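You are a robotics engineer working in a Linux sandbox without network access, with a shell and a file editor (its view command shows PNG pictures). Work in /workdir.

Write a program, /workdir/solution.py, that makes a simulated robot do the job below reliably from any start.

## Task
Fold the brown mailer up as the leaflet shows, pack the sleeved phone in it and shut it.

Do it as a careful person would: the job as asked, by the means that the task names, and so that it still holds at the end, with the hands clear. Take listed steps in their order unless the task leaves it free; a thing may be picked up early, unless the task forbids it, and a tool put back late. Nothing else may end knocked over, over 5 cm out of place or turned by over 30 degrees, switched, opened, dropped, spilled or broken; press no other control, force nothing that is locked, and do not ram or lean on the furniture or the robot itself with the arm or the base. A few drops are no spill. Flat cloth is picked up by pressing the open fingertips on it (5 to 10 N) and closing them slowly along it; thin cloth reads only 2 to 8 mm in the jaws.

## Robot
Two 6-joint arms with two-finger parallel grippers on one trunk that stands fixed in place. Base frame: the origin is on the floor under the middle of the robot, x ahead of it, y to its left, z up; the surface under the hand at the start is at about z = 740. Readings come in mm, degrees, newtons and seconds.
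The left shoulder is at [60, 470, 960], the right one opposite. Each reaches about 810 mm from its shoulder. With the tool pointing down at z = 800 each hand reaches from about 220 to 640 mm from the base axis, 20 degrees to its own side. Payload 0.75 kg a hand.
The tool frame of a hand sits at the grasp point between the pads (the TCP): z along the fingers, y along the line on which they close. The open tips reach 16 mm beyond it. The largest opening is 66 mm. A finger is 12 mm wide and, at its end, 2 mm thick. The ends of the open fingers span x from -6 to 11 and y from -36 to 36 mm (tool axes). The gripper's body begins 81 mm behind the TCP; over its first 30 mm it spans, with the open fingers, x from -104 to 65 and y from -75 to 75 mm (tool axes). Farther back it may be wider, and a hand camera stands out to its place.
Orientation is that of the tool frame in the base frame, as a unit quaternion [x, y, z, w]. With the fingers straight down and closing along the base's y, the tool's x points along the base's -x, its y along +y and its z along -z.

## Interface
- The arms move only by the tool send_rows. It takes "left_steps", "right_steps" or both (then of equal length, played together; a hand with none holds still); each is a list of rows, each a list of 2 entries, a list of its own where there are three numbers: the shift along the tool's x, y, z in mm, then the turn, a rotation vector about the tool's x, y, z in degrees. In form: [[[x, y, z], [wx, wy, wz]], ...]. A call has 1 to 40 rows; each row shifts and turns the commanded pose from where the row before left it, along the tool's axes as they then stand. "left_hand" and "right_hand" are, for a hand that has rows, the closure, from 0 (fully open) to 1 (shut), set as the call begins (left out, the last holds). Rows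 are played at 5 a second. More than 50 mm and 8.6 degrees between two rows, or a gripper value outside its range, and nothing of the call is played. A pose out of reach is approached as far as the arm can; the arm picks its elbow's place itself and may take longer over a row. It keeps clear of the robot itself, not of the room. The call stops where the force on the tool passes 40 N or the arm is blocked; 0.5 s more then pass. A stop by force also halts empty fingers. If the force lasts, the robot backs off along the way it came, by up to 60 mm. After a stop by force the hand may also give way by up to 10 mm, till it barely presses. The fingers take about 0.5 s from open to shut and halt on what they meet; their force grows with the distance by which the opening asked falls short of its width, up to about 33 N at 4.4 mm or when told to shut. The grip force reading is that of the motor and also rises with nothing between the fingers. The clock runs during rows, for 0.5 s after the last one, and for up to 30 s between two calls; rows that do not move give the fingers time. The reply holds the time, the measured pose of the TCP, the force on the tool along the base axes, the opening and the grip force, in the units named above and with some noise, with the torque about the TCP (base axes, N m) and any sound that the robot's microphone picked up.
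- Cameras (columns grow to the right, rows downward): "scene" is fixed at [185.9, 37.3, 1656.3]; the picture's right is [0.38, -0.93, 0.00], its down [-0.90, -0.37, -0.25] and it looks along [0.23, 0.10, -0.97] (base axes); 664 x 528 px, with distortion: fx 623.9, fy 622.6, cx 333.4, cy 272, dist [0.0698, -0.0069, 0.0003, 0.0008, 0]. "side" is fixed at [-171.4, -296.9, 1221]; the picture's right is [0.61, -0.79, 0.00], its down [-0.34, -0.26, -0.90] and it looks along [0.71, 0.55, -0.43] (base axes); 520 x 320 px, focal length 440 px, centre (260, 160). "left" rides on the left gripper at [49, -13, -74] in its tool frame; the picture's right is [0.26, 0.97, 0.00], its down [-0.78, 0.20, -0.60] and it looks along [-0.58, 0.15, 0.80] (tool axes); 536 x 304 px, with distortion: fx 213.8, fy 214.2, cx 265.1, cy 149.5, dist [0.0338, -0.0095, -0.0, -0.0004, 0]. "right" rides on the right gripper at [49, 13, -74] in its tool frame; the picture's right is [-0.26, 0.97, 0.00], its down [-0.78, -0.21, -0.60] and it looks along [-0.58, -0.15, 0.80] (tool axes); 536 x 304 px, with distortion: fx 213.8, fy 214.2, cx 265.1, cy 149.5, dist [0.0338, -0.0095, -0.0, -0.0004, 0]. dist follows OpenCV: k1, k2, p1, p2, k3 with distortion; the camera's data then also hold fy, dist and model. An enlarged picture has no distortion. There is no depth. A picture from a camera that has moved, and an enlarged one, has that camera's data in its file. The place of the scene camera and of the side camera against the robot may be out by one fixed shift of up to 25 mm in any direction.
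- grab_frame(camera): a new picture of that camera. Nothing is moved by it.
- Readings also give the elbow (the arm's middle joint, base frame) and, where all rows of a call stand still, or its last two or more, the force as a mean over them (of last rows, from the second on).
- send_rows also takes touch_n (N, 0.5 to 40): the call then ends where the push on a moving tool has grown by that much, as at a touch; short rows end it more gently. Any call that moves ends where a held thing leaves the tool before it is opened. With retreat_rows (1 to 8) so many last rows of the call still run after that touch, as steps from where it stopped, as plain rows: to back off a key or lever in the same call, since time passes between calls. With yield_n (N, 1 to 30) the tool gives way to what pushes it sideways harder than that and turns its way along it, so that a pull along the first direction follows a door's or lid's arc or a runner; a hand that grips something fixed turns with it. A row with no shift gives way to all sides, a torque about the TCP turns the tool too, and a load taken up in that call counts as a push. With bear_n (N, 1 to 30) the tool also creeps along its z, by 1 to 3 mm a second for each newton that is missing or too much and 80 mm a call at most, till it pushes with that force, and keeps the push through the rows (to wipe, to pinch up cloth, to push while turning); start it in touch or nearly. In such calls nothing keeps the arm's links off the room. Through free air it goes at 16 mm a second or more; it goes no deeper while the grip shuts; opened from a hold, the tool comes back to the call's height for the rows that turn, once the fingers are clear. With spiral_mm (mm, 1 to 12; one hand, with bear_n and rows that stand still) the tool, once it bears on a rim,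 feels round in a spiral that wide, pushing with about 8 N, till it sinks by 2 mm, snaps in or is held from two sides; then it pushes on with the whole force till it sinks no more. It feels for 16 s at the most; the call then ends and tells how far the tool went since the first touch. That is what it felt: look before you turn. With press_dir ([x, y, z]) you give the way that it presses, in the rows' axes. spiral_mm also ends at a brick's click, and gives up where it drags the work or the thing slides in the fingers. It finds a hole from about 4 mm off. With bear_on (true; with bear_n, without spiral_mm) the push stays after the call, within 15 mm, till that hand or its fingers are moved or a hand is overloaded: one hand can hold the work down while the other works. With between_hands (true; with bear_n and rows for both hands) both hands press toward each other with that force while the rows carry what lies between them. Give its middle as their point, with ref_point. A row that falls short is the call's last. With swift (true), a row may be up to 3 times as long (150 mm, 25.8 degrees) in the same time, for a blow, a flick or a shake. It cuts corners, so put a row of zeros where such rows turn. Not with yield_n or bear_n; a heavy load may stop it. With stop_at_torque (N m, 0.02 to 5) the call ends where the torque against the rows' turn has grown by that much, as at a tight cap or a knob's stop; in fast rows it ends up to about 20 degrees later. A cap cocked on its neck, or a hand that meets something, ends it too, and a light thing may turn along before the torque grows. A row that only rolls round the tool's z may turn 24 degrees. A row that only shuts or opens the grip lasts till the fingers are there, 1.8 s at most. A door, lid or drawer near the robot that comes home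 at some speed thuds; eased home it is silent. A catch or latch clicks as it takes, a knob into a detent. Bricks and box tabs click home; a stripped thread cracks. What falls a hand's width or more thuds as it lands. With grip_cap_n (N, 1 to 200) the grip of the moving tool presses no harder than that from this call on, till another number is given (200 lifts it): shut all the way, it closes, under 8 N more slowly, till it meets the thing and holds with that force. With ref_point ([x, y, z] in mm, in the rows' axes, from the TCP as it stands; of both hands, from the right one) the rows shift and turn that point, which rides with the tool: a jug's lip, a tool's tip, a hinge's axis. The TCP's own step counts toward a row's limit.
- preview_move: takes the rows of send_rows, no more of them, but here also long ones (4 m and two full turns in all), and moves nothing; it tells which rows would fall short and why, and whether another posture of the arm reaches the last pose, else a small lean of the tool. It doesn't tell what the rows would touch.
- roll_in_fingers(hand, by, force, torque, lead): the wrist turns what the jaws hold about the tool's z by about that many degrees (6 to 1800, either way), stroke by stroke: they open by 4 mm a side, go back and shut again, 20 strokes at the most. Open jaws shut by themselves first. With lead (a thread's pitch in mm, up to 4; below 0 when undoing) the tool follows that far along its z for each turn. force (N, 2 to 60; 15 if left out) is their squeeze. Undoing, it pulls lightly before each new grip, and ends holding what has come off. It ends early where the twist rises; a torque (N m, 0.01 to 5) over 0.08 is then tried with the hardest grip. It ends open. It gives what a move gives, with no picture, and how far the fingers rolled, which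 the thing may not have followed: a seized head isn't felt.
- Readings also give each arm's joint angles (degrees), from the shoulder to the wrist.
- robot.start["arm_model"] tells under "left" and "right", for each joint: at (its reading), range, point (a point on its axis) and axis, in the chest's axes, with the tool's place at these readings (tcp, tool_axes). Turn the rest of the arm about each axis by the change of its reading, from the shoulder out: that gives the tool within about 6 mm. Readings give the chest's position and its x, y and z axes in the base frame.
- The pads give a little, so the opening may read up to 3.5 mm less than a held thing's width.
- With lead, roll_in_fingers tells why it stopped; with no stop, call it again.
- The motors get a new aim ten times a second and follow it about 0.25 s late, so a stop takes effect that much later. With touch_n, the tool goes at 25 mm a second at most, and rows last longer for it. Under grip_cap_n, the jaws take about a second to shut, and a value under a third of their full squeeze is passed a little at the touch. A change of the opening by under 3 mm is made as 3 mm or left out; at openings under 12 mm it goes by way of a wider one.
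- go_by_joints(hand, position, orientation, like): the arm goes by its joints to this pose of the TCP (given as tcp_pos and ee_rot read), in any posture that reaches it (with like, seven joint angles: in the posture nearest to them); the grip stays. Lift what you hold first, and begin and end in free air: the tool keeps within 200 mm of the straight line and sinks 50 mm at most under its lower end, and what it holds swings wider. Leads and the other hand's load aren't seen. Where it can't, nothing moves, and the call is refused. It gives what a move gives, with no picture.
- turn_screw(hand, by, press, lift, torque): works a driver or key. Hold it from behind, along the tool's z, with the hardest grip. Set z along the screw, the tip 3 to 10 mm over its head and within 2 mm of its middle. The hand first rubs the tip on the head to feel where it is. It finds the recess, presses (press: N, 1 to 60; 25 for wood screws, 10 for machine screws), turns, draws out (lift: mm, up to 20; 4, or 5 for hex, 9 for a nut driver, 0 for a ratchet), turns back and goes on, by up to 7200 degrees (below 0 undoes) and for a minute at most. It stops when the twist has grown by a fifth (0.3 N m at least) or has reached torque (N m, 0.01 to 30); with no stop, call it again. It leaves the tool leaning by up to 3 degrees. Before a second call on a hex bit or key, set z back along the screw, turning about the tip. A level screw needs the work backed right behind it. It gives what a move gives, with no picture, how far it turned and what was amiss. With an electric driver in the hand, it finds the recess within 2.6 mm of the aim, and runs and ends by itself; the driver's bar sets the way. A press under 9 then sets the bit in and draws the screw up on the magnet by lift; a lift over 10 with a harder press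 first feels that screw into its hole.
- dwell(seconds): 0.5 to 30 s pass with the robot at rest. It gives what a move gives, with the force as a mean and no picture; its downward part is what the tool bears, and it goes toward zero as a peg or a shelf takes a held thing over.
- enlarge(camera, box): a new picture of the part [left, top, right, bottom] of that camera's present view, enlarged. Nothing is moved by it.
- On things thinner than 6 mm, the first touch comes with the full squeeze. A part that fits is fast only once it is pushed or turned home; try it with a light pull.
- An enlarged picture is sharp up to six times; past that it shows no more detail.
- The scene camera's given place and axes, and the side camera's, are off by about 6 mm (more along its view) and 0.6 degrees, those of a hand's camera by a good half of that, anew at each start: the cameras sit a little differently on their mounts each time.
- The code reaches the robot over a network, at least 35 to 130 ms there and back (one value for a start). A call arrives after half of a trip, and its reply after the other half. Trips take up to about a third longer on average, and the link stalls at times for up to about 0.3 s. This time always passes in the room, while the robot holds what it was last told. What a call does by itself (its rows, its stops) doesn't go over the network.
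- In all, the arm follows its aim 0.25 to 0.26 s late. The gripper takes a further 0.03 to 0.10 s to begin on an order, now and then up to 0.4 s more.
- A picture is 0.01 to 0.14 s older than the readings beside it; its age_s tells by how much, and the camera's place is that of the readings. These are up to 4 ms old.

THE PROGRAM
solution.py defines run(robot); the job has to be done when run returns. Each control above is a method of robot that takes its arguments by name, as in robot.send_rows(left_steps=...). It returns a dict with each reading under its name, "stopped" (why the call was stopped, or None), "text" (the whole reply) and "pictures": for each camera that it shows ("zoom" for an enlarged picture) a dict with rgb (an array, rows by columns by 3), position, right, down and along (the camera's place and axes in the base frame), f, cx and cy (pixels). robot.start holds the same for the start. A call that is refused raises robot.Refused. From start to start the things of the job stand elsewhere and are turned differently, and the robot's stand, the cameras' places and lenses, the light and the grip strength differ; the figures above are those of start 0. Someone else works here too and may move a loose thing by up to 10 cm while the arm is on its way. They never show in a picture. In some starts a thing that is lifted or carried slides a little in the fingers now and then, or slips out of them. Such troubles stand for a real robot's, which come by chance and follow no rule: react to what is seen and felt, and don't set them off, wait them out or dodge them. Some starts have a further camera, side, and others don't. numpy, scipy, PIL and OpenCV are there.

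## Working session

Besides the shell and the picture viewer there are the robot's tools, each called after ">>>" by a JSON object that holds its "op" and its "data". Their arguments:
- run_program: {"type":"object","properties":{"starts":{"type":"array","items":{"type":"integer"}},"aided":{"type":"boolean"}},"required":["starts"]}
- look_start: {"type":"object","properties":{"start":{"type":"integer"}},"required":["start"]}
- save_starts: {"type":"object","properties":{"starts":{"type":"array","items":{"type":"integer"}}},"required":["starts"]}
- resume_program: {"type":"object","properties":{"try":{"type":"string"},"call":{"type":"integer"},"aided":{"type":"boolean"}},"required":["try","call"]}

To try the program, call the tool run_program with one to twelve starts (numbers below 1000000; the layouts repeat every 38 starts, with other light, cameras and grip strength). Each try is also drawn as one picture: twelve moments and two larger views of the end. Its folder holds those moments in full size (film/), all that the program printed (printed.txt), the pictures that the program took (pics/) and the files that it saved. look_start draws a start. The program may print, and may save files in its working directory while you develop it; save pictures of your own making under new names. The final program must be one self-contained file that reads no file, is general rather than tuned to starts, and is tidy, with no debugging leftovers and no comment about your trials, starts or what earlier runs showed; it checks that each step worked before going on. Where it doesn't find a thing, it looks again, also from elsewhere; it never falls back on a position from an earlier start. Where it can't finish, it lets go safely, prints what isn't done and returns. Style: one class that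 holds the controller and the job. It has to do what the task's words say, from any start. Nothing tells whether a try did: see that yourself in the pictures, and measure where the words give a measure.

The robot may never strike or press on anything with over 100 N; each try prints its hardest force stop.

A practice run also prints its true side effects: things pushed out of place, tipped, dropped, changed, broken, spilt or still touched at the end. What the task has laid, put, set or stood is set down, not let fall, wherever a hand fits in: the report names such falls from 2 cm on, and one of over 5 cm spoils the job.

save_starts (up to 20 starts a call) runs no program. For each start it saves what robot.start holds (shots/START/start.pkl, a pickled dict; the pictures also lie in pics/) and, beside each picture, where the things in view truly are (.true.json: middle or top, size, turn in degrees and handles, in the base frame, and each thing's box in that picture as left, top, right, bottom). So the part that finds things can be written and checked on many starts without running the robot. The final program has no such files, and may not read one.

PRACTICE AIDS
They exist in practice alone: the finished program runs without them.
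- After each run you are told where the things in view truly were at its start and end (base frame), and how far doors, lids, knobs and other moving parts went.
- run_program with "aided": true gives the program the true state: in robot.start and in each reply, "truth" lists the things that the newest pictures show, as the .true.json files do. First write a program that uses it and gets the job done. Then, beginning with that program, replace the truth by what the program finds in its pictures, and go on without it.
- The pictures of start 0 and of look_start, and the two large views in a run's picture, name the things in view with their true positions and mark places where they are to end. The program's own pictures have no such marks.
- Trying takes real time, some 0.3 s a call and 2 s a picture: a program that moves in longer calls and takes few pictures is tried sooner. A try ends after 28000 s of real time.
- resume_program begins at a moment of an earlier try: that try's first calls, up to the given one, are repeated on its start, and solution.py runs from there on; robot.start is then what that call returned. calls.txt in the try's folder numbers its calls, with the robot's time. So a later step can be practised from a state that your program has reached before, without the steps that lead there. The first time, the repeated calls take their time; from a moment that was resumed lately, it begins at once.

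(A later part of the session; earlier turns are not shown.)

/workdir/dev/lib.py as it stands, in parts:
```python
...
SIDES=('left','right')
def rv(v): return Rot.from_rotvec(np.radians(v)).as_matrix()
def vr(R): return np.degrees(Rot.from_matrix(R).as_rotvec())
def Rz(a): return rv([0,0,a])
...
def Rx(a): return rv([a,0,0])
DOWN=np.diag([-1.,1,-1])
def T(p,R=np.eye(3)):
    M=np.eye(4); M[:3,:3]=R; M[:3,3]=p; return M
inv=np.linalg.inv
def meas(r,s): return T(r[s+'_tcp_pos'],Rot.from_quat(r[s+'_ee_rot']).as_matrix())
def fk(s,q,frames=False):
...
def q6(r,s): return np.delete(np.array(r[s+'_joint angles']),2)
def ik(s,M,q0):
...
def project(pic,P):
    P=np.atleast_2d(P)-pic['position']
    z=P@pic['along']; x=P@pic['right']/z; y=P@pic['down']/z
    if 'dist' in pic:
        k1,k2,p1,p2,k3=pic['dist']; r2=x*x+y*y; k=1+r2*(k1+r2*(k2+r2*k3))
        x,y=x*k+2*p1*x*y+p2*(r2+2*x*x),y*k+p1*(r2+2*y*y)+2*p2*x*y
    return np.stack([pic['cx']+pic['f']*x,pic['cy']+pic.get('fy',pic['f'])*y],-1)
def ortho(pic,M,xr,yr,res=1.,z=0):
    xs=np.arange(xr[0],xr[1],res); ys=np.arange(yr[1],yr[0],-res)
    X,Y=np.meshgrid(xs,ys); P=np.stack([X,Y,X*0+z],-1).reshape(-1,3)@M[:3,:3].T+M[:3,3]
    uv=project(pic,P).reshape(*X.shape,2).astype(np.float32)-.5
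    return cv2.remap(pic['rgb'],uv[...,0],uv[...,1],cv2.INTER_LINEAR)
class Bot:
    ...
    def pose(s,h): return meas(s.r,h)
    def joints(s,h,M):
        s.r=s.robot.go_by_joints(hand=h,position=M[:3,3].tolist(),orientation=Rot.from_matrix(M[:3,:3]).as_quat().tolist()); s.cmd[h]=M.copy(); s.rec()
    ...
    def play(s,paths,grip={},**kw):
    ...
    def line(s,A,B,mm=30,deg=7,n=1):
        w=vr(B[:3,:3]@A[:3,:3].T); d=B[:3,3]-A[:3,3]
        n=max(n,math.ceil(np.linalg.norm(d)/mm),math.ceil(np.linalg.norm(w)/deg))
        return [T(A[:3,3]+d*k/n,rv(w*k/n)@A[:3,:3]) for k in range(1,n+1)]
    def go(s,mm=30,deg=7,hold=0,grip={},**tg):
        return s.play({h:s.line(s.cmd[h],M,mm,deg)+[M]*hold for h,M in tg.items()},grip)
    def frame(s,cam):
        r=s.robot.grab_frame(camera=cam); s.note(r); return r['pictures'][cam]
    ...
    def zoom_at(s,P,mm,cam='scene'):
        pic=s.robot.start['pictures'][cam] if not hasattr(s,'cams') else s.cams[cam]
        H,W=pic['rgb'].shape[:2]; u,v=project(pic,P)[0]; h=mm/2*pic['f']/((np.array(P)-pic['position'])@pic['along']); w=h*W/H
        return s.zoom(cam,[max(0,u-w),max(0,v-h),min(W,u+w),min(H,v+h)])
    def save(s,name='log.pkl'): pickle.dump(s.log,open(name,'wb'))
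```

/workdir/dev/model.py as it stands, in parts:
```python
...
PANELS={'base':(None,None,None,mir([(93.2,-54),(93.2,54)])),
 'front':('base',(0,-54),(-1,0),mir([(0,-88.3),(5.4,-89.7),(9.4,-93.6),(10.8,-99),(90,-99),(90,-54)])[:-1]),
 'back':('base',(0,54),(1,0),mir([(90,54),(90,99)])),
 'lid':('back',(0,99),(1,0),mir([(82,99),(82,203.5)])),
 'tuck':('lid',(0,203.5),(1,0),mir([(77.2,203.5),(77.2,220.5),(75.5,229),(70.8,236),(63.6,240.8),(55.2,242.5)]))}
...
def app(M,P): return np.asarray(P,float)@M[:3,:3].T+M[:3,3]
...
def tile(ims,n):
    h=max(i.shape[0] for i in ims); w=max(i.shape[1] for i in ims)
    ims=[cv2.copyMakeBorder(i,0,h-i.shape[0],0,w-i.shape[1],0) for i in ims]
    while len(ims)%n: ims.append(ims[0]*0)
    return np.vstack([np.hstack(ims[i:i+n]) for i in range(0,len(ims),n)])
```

View /workdir/v.png

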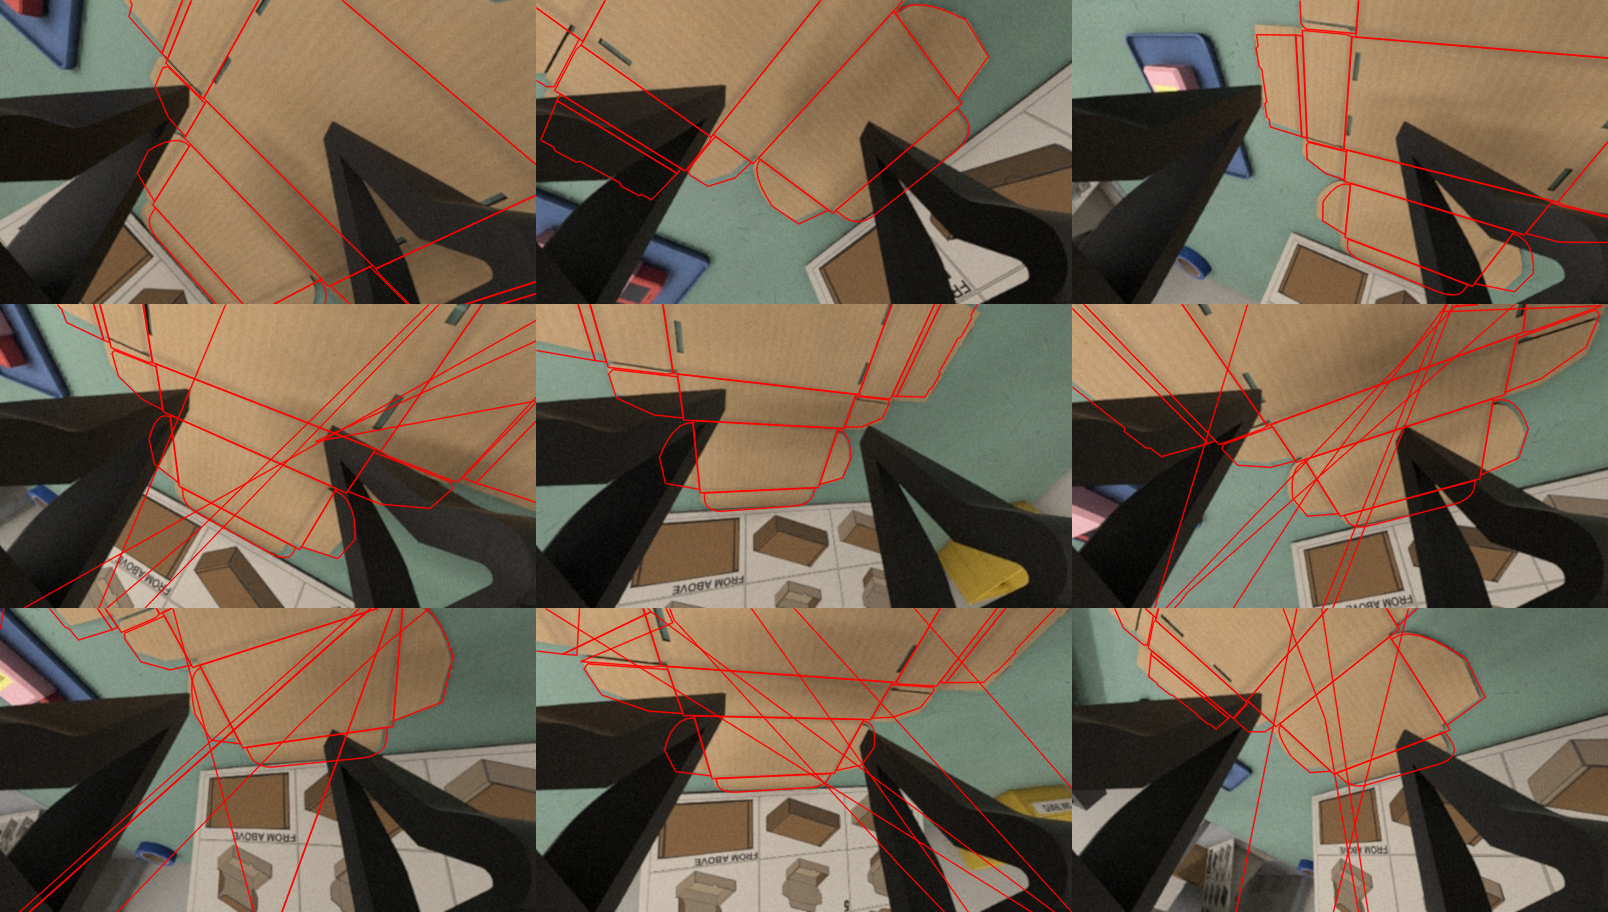

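```bash
cd /workdir; cat > dev/pnp.py <<'E'
from model import *
from scipy.ndimage import map_coordinates, gaussian_filter
def flat_edges(step=3.):
    res=4; im=np.zeros((400*res,440*res),np.uint8)
    px=lambda P:(np.array(P)+[220,130])*res
    for n,(_,_,_,o) in PANELS.items(): cv2.fillPoly(im,[np.round(px(o)*16).astype(np.int32)],1,8,4)
    P=[];N=[]
    for n,(_,_,_,o) in PANELS.items():
        o=np.array(o,float); ar=np.sum(o[:,0]*np.roll(o[:,1],-1)-o[:,1]*np.roll(o[:,0],-1))
        for a,b in zip(o,np.roll(o,-1,0)):
            L=np.linalg.norm(b-a)
            if L<4: continue
            t=(b-a)/L; nn=np.array([t[1],-t[0]])*np.sign(ar); k=max(1,int(L/step))
            for i in range(k):
                p=a+(b-a)*(i+.5)/k
                if all(im[int(px(p+nn*d)[1]),int(px(p+nn*d)[0])]==0 for d in (1,3,6)): P.append([*p,2.8]); N.append([*nn,0])
    return np.array(P),np.array(N)
EP,EN=flat_edges()
def cam_T(pic): 
    R=np.c_[pic['right'],pic['down'],pic['along']]; U,_,V=np.linalg.svd(R); return T(pic['position'],U@V)
def with_T(pic,C): return dict(pic,position=C[:3,3],right=C[:3,0],down=C[:3,1],along=C[:3,2])
def pnp(pic,M,C=None,spans=(25,15,8,4,3,3)):
    rgb=gaussian_filter(pic['rgb'].astype(np.float32),(.6,.6,0)); S=rgb.sum(2)
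    br=(rgb[...,0]-rgb[...,1])/(S+30); card=(rgb[...,0]-rgb[...,2]*.3-rgb[...,1]*.7)
    H,W=S.shape; C=cam_T(pic) if C is None else C; P=app(M,EP); Pn=app(M,EP+EN*.5)
    Tn=app(M,EP+np.cross(EN,[0,0,1])*.5)
    for span in spans:
        q=with_T(pic,C); uv=project(q,P); t=project(q,Tn)-uv; n=np.c_[t[:,1],-t[:,0]]; n/=np.linalg.norm(n,axis=1)[:,None]; n*=np.sign(((project(q,Pn)-uv)*n).sum(1))[:,None]
        d=(P-C[:3,3])@C[:3,:3]
        ok=(d[:,2]>20)&(np.hypot(d[:,0],d[:,1])<1.5*d[:,2])&(uv[:,0]>3)&(uv[:,0]<W-3)&(uv[:,1]>3)&(uv[:,1]<H-3)
        s=np.arange(-span-4,span+4.01,.5); xy=uv[ok,None]+n[ok,None]*s[None,:,None]-.5
        g=lambda im:map_coordinates(im,[xy[...,1],xy[...,0]],order=1,mode='nearest')
        c=g(card); b=g(br); br_in=b[:,:-16]; br_out=b[:,16:]; grad=(c[:,6:-10]-c[:,10:-6])*((br_in>.035)&(br_out<-.03))
        k=grad.argmax(1); good=grad.max(1)>8; i=np.arange(len(k)); kk=np.clip(k,1,grad.shape[1]-2)
        a0,a1,a2=grad[i,kk-1],grad[i,kk],grad[i,kk+1]; off=s[8:-8][k]+.5*np.clip(.5*(a0-a2)/np.minimum(a0-2*a1+a2,-1e-6),-.5,.5)
        idx=np.nonzero(ok)[0][good]; tgt=uv[idx]+n[idx]*off[good,None]
        if len(idx)<20: return None,0,9
        for it in range(4):
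            f=lambda x:((project(with_T(pic,C@T(x[:3],rv(x[3:]))),P[idx])-tgt)*n[idx]).sum(1)
            r=f(np.zeros(6)); J=np.stack([(f(np.eye(6)[j]*.01)-r)/.01 for j in range(6)],1)
            w=1/(1+(r/(span/5))**2); x=-np.linalg.solve(J.T@(J*w[:,None])+np.diag([.003]*3+[.03]*3),J.T@(w*r)); C=C@T(x[:3],rv(x[3:]))
    return C,len(idx),np.median(abs(r))
E
cat > dev/t_h.py <<'E'
import sys; sys.path.insert(0,'dev')
from pnp import *
from scipy.optimize import least_squares
M,pics=pickle.load(open('runs/006_start28/outline.pkl','rb'))
L=pickle.load(open('runs/006_start28/log.pkl','rb'))
D=[];prev=None
for e in L[2:]:
    pic=e['pic']; C0=cam_T(pic); C,n,res=pnp(pic,M); A=meas(e['r'],'left'); q=ik('left',A,q6(e['r'],'left'))
    if C is not None and n>80:
        B=C@inv(C0)@A; qt=ik('left',B,q); D.append((q,inv(A)@C0,C))
        print(n,round(res,2),B[:3,3]-A[:3,3],vr(B[:3,:3]@A[:3,:3].T),q,qt-q,np.sign(q-prev) if prev is not None else '')
    prev=q
pickle.dump(D,open('dev/D.pkl','wb'))
E
python3 dev/t_h.py
```

```text
134 0.14 [ 1.4 -0.1 -1.7] [-1.  -0.8  1.9] [ 37.5  28.7  91.7  -7.8  70.8 -28.8] [-0.4 -0.3  0.6  0.6 -1.4  1.4] [ 1.  1. -1. -1.  1. -1.]
157 0.11 [ 2.6  0.8 -1.5] [-0.2 -0.2  2.5] [ 37.1   7.8 125.9  31.1  43.   -6.4] [-0.2 -0.1  0.6  0.6 -1.5  1.4] [-1. -1.  1.  1. -1.  1.]
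95 0.13 [ 1.4  2.3 -1.5] [ 0.1 -0.3  2.7] [ 17.3  15.6 128.3  42.1  35.4 -29.3] [-0.1 -0.2  0.9  1.1 -1.8  1. ] [-1.  1.  1.  1. -1. -1.]
155 0.15 [-0.5  0.1 -1.8] [-0.7 -0.7  2. ] [ 44.   16.5 104.  -11.5  69.5  37.5] [-0.1 -0.3  0.7  0.2 -1.1  2. ] [ 1.  1. -1. -1.  1.  1.]
131 0.1 [ 1.3  0.5 -0.7] [-1.1 -0.6  2.1] [ 43.4  18.6 115.   -9.3  43.6   7.8] [-0.3 -0.2  0.6  0.2 -1.4  1.8] [-1.  1.  1.  1. -1. -1.]
140 0.12 [ 1.7  0.8 -0.7] [-0.7 -0.6  2.4] [ 25.7  17.8 105.6  13.4  49.  -23.3] [-0.2 -0.3  0.8  0.4 -1.7  1.7] [-1. -1. -1.  1.  1. -1.]
125 0.14 [-0.5  0.3 -1.1] [-1.1 -0.4  1.9] [ 48.5  14.  120.  -27.7  45.3  54.1] [-0.2 -0.2  0.5  0.1 -0.8  2.1] [ 1. -1.  1. -1. -1.  1.]
156 0.16 [ 1.9 -0.6 -0.5] [-0.2 -0.4  2.5] [ 11.6  19.  105.2  22.7  60.2 -65.2] [-0.  -0.3  0.6  0.5 -1.5  1.8] [-1.  1. -1.  1.  1. -1.]
184 0.14 [ 0.1 -2.6  0.1] [-1.1 -0.3  2.1] [ 43.3   5.2 133.5 -26.2  37.3  -1.8] [ 0.2  0.  -0.1  0.3 -0.4  2.2] [ 1. -1.  1. -1. -1.  1.]
119 0.11 [ 0.2 -0.1 -0.4] [-1.  -0.4  2.2] [ 38.6   7.7 135.1 -14.6  24.   41.6] [ 0.  -0.1  0.5 -0.8 -1.   3.2] [-1.  1.  1.  1. -1.  1.]
105 0.13 [ 0.1  2.  -0.8] [ 0.1 -0.3  2.7] [ 12.4  21.4 111.   35.1  45.1   1.1] [-0.  -0.6  1.2  0.4 -1.9  1.8] [-1.  1. -1.  1.  1. -1.]
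109 0.13 [-0.1  1.1 -0.5] [-0.4 -0.4  2.5] [ 24.6  22.  103.6  11.5  47.9  36.9] [-0.1 -0.4  0.9  0.  -1.3  2.3] [ 1.  1. -1. -1.  1.  1.]
134 0.13 [ 0.8  1.5 -0.3] [-0.9 -0.2  2.2] [ 43.9  16.7 109.5   1.2  45.8  43.9] [-0.3 -0.4  0.8  0.3 -1.2  1.7] [ 1. -1.  1. -1. -1.  1.]
125 0.09 [-1.1  0.9 -0.8] [-1.2 -0.4  1.9] [ 40.6  16.4 112.8 -31.2  47.3  56.7] [-0.2 -0.3  0.6  0.2 -0.8  2. ] [-1. -1.  1. -1.  1.  1.]
111 0.19 [-0.4  1.8 -0.1] [-0.6 -0.6  2.1] [38.8 45.3 70.2 -1.  78.  54.5] [-0.4 -0.8  1.5  0.5 -1.5  1.6] [-1.  1. -1.  1.  1. -1.]
102 0.16 [-0.5  2.7  0.3] [-1.1 -0.3  2.1] [ 36.7  25.9 100.5  -1.1  43.1  51. ] [-0.4 -0.7  1.4  0.6 -1.5  1.4] [ 1.  1. -1.  1. -1.  1.]
165 0.12 [ 2.2  0.1 -0.1] [-0.  -0.2  2.6] [  6.5  17.1 116.2  37.3  51.4 -86.6] [ 0.  -0.4  0.6  0.8 -1.5  1.6] [-1. -1.  1.  1.  1. -1.]
103 0.11 [ 2.5 -0.7 -0. ] [ 0.2 -0.2  2.8] [ 27.2  14.7 114.5  34.8  50.1 -59. ] [ 0.2 -0.4  0.5  0.1 -1.6  2.5] [ 1. -1. -1. -1. -1.  1.]
118 0.13 [ 1.  -0.8 -0.6] [-1.1 -0.6  2.1] [ 33.3   2.2 126.4  -7.5  37.4  -9.8] [ 0.  -0.1  0.5 -0.2 -1.3  2.5] [ 1. -1.  1. -1. -1.  1.]
114 0.13 [ 2.6  2.4 -0.1] [-0.7 -0.2  2.2] [ 41.4  13.8 125.6  20.9  28.2   3.9] [-0.5 -0.3  0.7  0.8 -1.2  0.9] [ 1.  1. -1.  1. -1.  1.]
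121 0.11 [ 1.6  1.2 -1.2] [-0.4 -0.5  2.4] [ 35.2  22.  107.4  15.4  48.6  11.2] [-0.2 -0.3  0.9  0.3 -1.6  1.7] [-1.  1. -1. -1.  1.  1.]
112 0.15 [ 2.3 -0.5 -0.7] [-0.7 -0.5  2.3] [ 43.   21.9 104.3   6.7  57.  -17.4] [-0.3 -0.2  0.5  0.4 -1.3  1.7] [ 1. -1. -1. -1.  1. -1.]
94 0.18 [-1.3  1.3 -0.1] [-1.  -0.7  2. ] [ 33.7  26.5 104.6 -15.9  45.9  48.6] [-0.2 -0.6  1.1  0.1 -1.3  2.1] [-1.  1.  1. -1. -1.  1.]
112 0.17 [-0.8 -0.5  0.5] [-0.9 -0.6  2.3] [ 25.6   9.6 135.4 -15.7  23.3  32.6] [ 0.1 -0.4  0.6 -0.5 -0.8  3.1] [-1. -1.  1.  1. -1. -1.]
136 0.1 [ 3.5  2.6 -0.2] [-0.7 -0.   2.4] [ 42.9   2.5 133.6  33.5  22.  -17.1] [-0.5 -0.2  0.6  1.1 -1.3  0.7] [ 1. -1. -1.  1. -1. -1.]
81 0.1 [ 0.4  3.2 -0.6] [-1.  -0.4  2.3] [ 26.4  15.1 112.   13.7  33.   23.5] [-0.4 -0.5  1.2  0.8 -1.7  1.2] [-1.  1. -1. -1.  1.  1.]
125 0.12 [ 1.   0.8 -0.8] [-1.4 -0.5  1.7] [ 52.   25.3 103.  -24.   57.8  12.5] [-0.4 -0.4  0.7  0.3 -1.3  1.6] [ 1.  1. -1. -1.  1. -1.]
151 0.16 [ 0.   1.2 -1. ] [-0.6 -0.6  2. ] [41.4 36.5 76.1 -5.  82.3 39.5] [-0.3 -0.6  1.1  0.5 -1.3  1.6] [-1.  1. -1.  1.  1.  1.]
133 0.14 [ 2.  -0.5 -0.5] [-0.8 -0.5  2.3] [ 45.6  21.9 112.   -0.3  48.4  -9. ] [-0.3 -0.1  0.4  0.3 -1.1  1.7] [ 1. -1.  1.  1. -1. -1.]
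88 0.14 [0.2 0.9 0.1] [-1.  -0.6  2.1] [ 30.8  17.7 114.   -9.9  33.4  15. ] [-0.1 -0.4  0.8 -0.4 -1.2  2.6] [-1. -1.  1. -1. -1.  1.]
175 0.16 [-1.1 -0.4 -1.4] [-1.2 -0.   2. ] [ 49.   -4.7 137.  -29.6  32.4  71.3] [ 0.2  0.   0.4 -0.6 -0.6  3.1] [ 1. -1.  1. -1. -1.  1.]
90 0.12 [ 3.5  0.9 -0.5] [-0.5 -0.3  2.6] [ 36.3  20.5 111.8  27.4  37.1 -36.9] [-0.2 -0.1  0.5  0.5 -1.6  1.6] [-1.  1. -1.  1.  1. -1.]
114 0.13 [ 1.6  2.7 -1.2] [-0.4 -0.2  2.6] [ 24.8   9.4 120.7  35.   38.2  -4. ] [-0.3 -0.3  1.   0.8 -1.7  1.1] [-1. -1.  1.  1.  1.  1.]
102 0.14 [-0.6 -1.3  0.4] [-1.2 -0.2  2.1] [ 35.1   9.8 135.  -40.   23.4  36.1] [ 0.1 -0.1  0.1  0.2 -0.3  2.3] [ 1.  1.  1. -1. -1.  1.]
181 0.14 [ 1.8 -0.1 -1.4] [-0.9 -0.6  2.1] [ 42.2  22.6  94.5   1.4  71.8 -16.7] [-0.4 -0.3  0.7  0.5 -1.5  1.4] [ 1.  1. -1.  1.  1. -1.]
170 0.17 [ 0.4 -1.9 -0.3] [-0.8 -0.7  2.2] [ 28.4  -4.3 134.8  -3.6  43.8 -24.4] [ 0.3 -0.2  0.4  0.  -1.1  2.6] [-1. -1.  1. -1. -1. -1.]
122 0.15 [ 1.   0.7 -1.2] [-0.7 -0.4  2.3] [ 38.8   6.9 122.6   4.   40.   36.6] [-0.1 -0.2  0.7 -0.1 -1.4  2.2] [ 1.  1. -1.  1. -1.  1.]
122 0.11 [-2.1  0.6  0.2] [-1.  -0.6  2.1] [ 28.   15.2 120.7 -13.7  41.2  56.6] [-0.2 -0.6  1.   0.5 -1.1  1.8] [-1.  1. -1. -1.  1.  1.]
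```

```bash
cd /workdir; cat > solution.py <<'E'
import sys; sys.path.insert(0,'/workdir/dev')
from model import *
def run(robot):
    b=Bot(robot)
    b.joints('right',T([300,-450,1050],DOWN)); b.joints('left',T([330,150,1000],DOWN))
    out=[]
    R=Rz(35)@Rx(-88)@DOWN
    for roll in (0,90,180):
        b.go(left=T([350,-50,960],R@Rz(roll-90)),hold=3)
        for g in (0,1):
            b.go(left=b.cmd['left'],hold=5,grip={'left':g})
            print(b.r['left_opening'],b.r['left_gripper_force'])
            A=b.pose('left')
            out.append((A,b.zoom_at((A@[0,0,-70,1])[:3],300),b.zoom_at((A@[0,0,-30,1])[:3],130),b.frame('left')))
    pickle.dump(out,open('out.pkl','wb'))
    for g in (0,.2,.4,.6,.8,.9,.95,1):
        b.go(left=b.cmd['left'],hold=5,grip={'left':g}); print(g,b.r['left_opening'],b.r['left_gripper_force'])
E
```

```text
(no output)
```

>>> {"op": "run_program", "data": {"starts": [25], "aided": true}}

```text
start 25: the program ran to its end; ended at 45 s after 37 calls; force stops 0; side effects: none; picture: runs/007_start25/film.png
truly, at the start (base frame, mm): brown mailer middle [374.0, 25.0, 741.0], turned -91.0 degrees; sleeved phone middle [375.0, -280.0, 756.0], turned -137.0 degrees; brown mailer inside top [378.0, 25.0, 743.0], turned -91.0 degrees; brown mailer right inner wall middle [370.0, -142.0, 741.0], turned to 0.0 degrees (shut 90.0, open 0.0); brown mailer right wall top middle [371.0, -117.0, 741.0], turned to 0.0 degrees (shut 90.0, open 0.0); blue parts tray middle [375.0, -280.0, 745.0], turned -137.0 degrees; brown mailer right outer wall middle [371.0, -91.0, 741.0], turned to 0.0 degrees (shut 90.0, open 0.0); brown mailer right front ear middle [296.0, -86.0, 741.0], turned to -0.0 degrees (shut 90.0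, open 0.0); brown mailer right back ear middle [446.0, -90.0, 741.0], turned to 0.0 degrees (shut 90.0, open 0.0); brown mailer front wall middle [298.0, 27.0, 741.0], turned to 0.0 degrees (shut 90.0, open 0.0); brown mailer left front ear middle [301.0, 140.0, 741.0], turned to -0.0 degrees (shut 90.0, open 0.0); brown mailer left outer wall middle [377.0, 141.0, 741.0], turned to 0.0 degrees (shut 90.0, open 0.0); brown mailer left wall top middle [377.0, 167.0, 741.0], turned to 0.0 degrees (shut 90.0, open 0.0); brown mailer right lid wing middle [525.0, -76.0, 741.0], turned to 0.0 degrees (shut 90.0, open 0.0); brown mailer left inner wall middle [378.0, 192.0, 741.0], turned to 0.0 degrees (shut 90.0, open 0.0); brown mailer back wall middle [451.0, 23.0, 741.0], turned to -0.0 degrees (shut 90.0, open 0.0)
truly, at the end (base frame, mm): brown mailer middle [374.0, 25.0, 741.0], turned -91.0 degrees; sleeved phone middle [375.0, -280.0, 756.0], turned -137.0 degrees; brown mailer inside top [378.0, 25.0, 743.0], turned -91.0 degrees; brown mailer right outer wall middle [371.0, -91.0, 741.0], turned to 0.0 degrees (shut 90.0, open 0.0); brown mailer right front ear middle [296.0, -86.0, 741.0], turned to -0.0 degrees (shut 90.0, open 0.0); brown mailer right wall top middle [371.0, -117.0, 741.0], turned to 0.0 degrees (shut 90.0, open 0.0); brown mailer front wall middle [298.0, 27.0, 741.0], turned to 0.0 degrees (shut 90.0, open 0.0); brown mailer right inner wall middle [370.0, -142.0, 741.0], turned to 0.0 degrees (shut 90.0, open 0.0); brown mailer right back ear middle [446.0, -90.0, 741.0], turned to 0.0 degrees (shut 90.0, open 0.0); brown mailer back wall middle [451.0, 23.0, 741.0], turned to -0.0 degrees (shut 90.0, open 0.0); brown mailer right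 lid wing middle [525.0, -76.0, 741.0], turned to 0.0 degrees (shut 90.0, open 0.0); brown mailer left front ear middle [301.0, 140.0, 741.0], turned to -0.0 degrees (shut 90.0, open 0.0); brown mailer left outer wall middle [377.0, 141.0, 741.0], turned to 0.0 degrees (shut 90.0, open 0.0); brown mailer lid middle [525.0, 21.0, 741.0], turned to -0.0 degrees (shut 90.0, open 0.0); brown mailer left back ear middle [452.0, 136.0, 741.0], turned to 0.0 degrees (shut 90.0, open 0.0); brown mailer left wall top middle [377.0, 167.0, 741.0], turned to 0.0 degrees (shut 90.0, open 0.0)
truly, parts that move: brown mailer right inner wall turns from 90 (shut) to 0 (open) degrees: 0 at the start, 0 to 0 on the way, 0 at the end; brown mailer right wall top turns from 90 (shut) to 0 (open) degrees: 0 at the start, 0 to 0 on the way, 0 at the end; brown mailer right outer wall turns from 90 (shut) to 0 (open) degrees: 0 at the start, 0 to 0 on the way, 0 at the end; brown mailer right front ear turns from 90 (shut) to 0 (open) degrees: -0 at the start, -0 to -0 on the way, -0 at the end; brown mailer right back ear turns from 90 (shut) to 0 (open) degrees: 0 at the start, 0 to 0 on the way, 0 at the end; brown mailer front wall turns from 90 (shut) to 0 (open) degrees: 0 at the start, 0 to 0 on the way, 0 at the end; brown mailer left front ear turns from 90 (shut) to 0 (open) degrees: -0 at the start, -0 to -0 on the way, -0 at the end; brown mailer left outer wall turns from 90 (shut) to 0 (open) degrees: 0 at the start, 0 to 0 on the way, 0 at the end
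66.0 0.1
0.0 24.2
66.0 0.0
0.0 24.0
65.5 0.1
0.0 25.3
0 66.0 0.1
0.2 52.9 0.0
0.4 40.0 0.1
0.6 25.9 0.1
0.8 13.0 0.0
0.9 6.0 0.1
0.95 3.9 0.0
1 0.0 25.6
```

```bash
cd /workdir; cat > dev/t_g.py <<'E'
import sys; sys.path.insert(0,'dev')
from model import *
out=pickle.load(open('runs/007_start25/out.pkl','rb'))
ims=[]
for i,(A,p1,p2,h) in enumerate(out):
    # plane containing tool z, horizontal
    k=np.argmin(abs(A[2,:2])); u=A[:3,k]; z=A[:3,2]; M=T(A[:3,3],np.c_[u,-z,np.cross(u,-z)])
    print(i,'xy'[k],M[2,2])
    im=ortho(p1,M,(-120,120),(-30,170),.4)[...,::-1]; im=np.clip(im*1.8,0,255).astype(np.uint8).copy()
    for x in range(-120,120,20): cv2.line(im,(int((x+120)/.4),0),(int((x+120)/.4),500),(0,0,255) if x==0 else (0,200,200),1)
    for y in range(-20,170,20): cv2.line(im,(0,int((170-y)/.4)),(600,int((170-y)/.4)),(0,0,255) if y==0 else (0,200,200),1)
    cv2.putText(im,'xy'[k],(10,30),0,1,(0,0,255),2); ims.append(im)
cv2.imwrite('v.png',tile(ims,3))
cv2.imwrite('v2.png',tile([np.clip(o[2]['rgb'][...,::-1]*2.,0,255).astype(np.uint8) for o in out],3))
E
python3 dev/t_g.py
```

```text
0 y -0.9856298986140077
1 y -0.9860789118477833
2 x -0.9863655786148235
3 x -0.9863479519925343
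4 y 0.9927746315062067
5 y 0.9923924514712426
```

View /workdir/v.png

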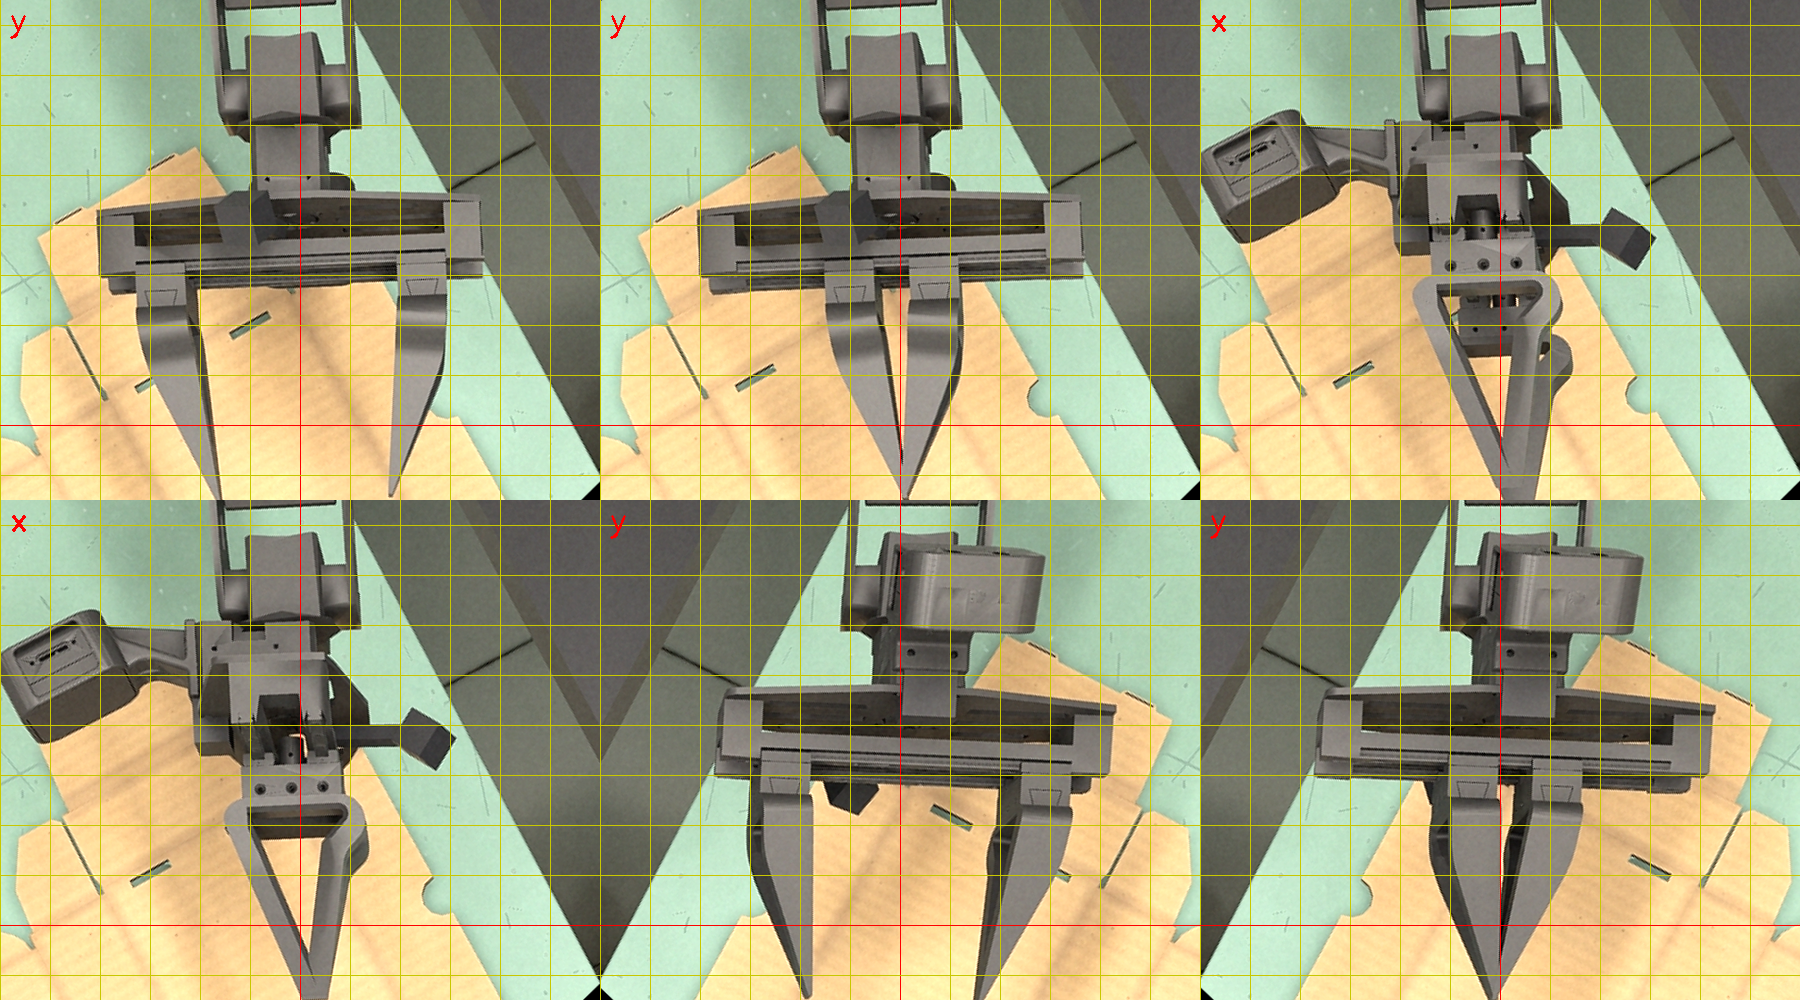

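View /workdir/v2.png

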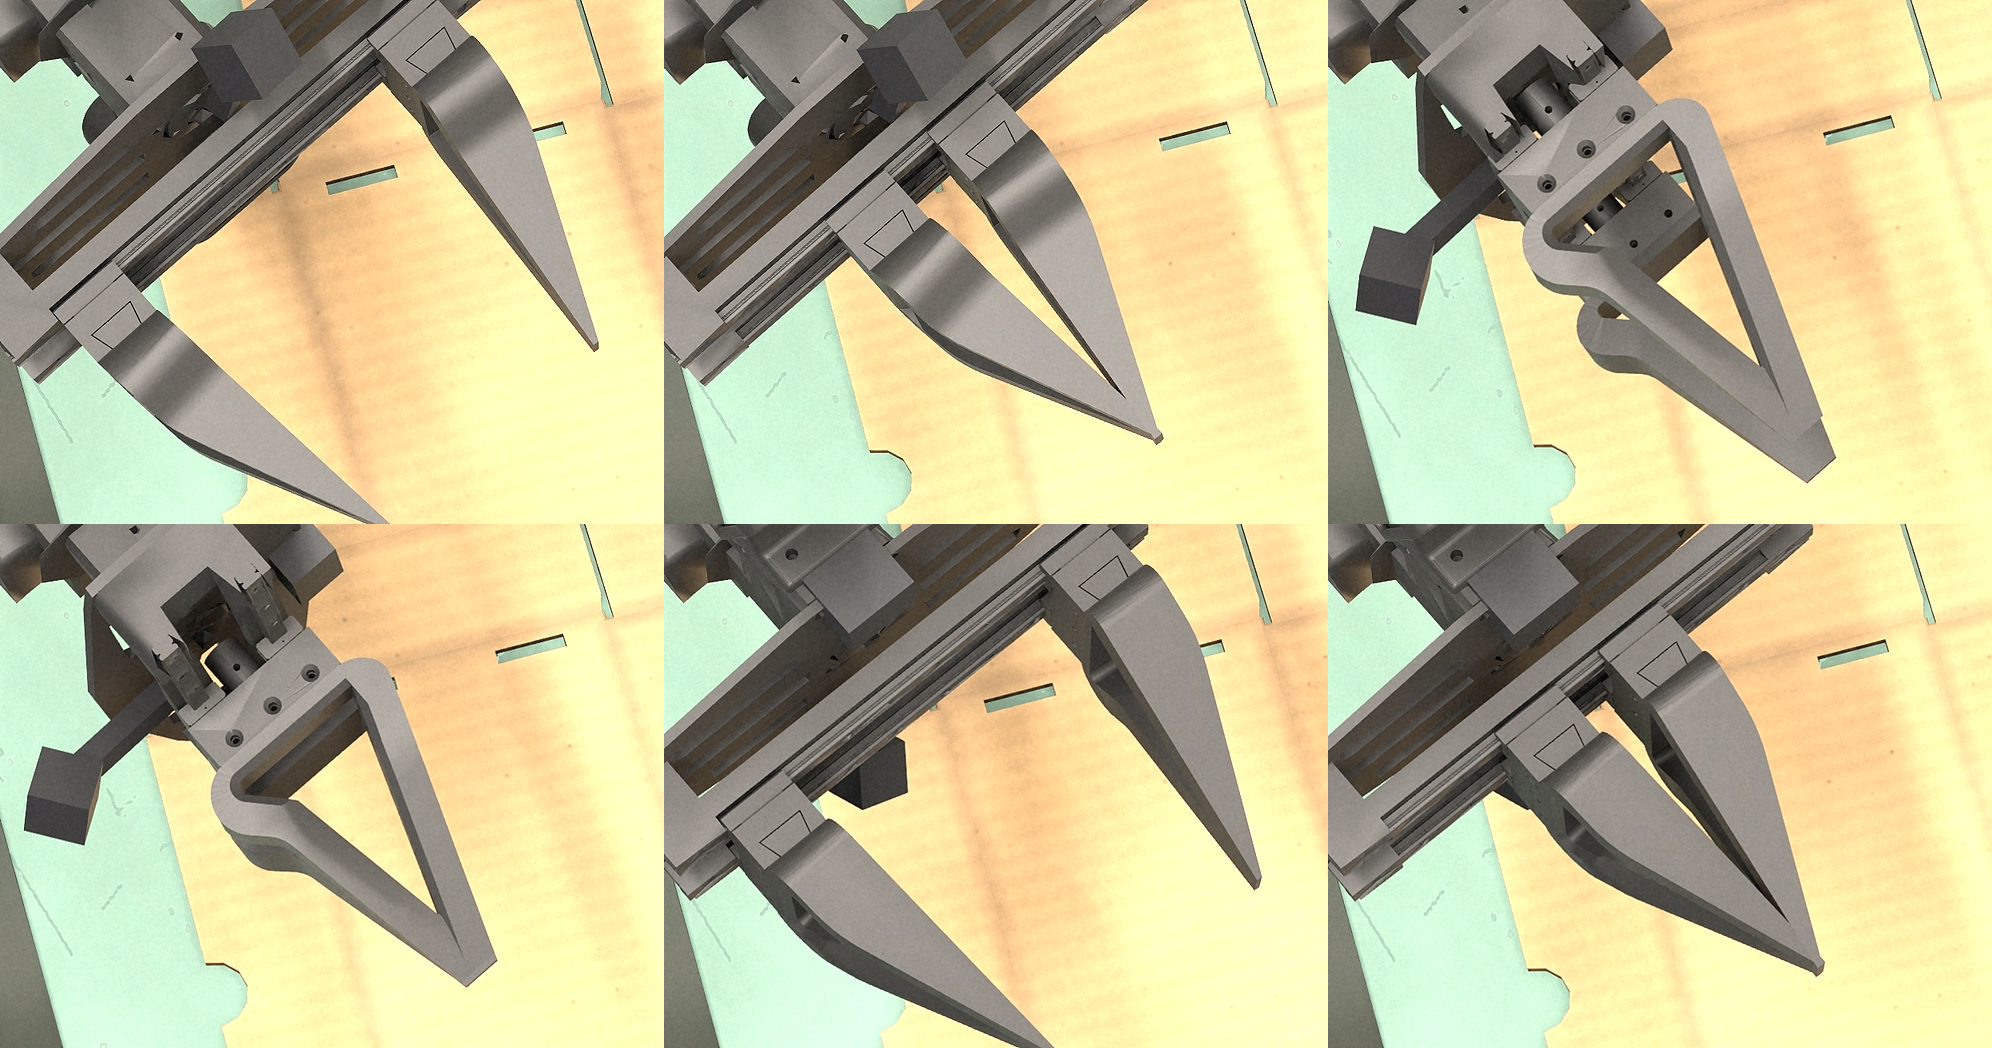

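```bash
cd /workdir; cat > solution.py <<'E'
import sys; sys.path.insert(0,'/workdir/dev')
from model import *
def run(robot):
    b=Bot(robot)
    b.joints('right',T([330,-150,960],DOWN)); b.joints('left',T([330,150,960],DOWN))
    rng=np.random.default_rng(1)
    for i in range(9):
        tg={}
        for h,g in (('left',1),('right',-1)):
            tg[h]=T([rng.uniform(280,400),g*rng.uniform(110,330),rng.uniform(820,900)],rv([-g*rng.uniform(0,35),rng.uniform(-25,5),0])@Rz(-g*rng.uniform(0,60))@DOWN)
        b.go(**tg,hold=3); q={h:ik(h,tg[h],q6(b.r,h)) for h in SIDES}
        for k in range(6):
            d={h:rng.choice([-1,1],6) for h in SIDES}
            for h in SIDES:
                d[h][1]=(-1)**k; d[h][2]=(-1)**(k//2)
            q2={h:q[h]+d[h]*np.array([1.5,2.5,2,3,3,3]) for h in SIDES}
            b.play({h:[fk(h,q[h]+(q2[h]-q[h])*t) for t in np.linspace(0,1,6)[1:]] for h in SIDES}); b.log[-1].update(d=d,k=0)
            b.go(**b.cmd,hold=5); b.log[-1].update(d=d,k=1)
            q=q2
    b.save()
E
```

```text
(no output)
```

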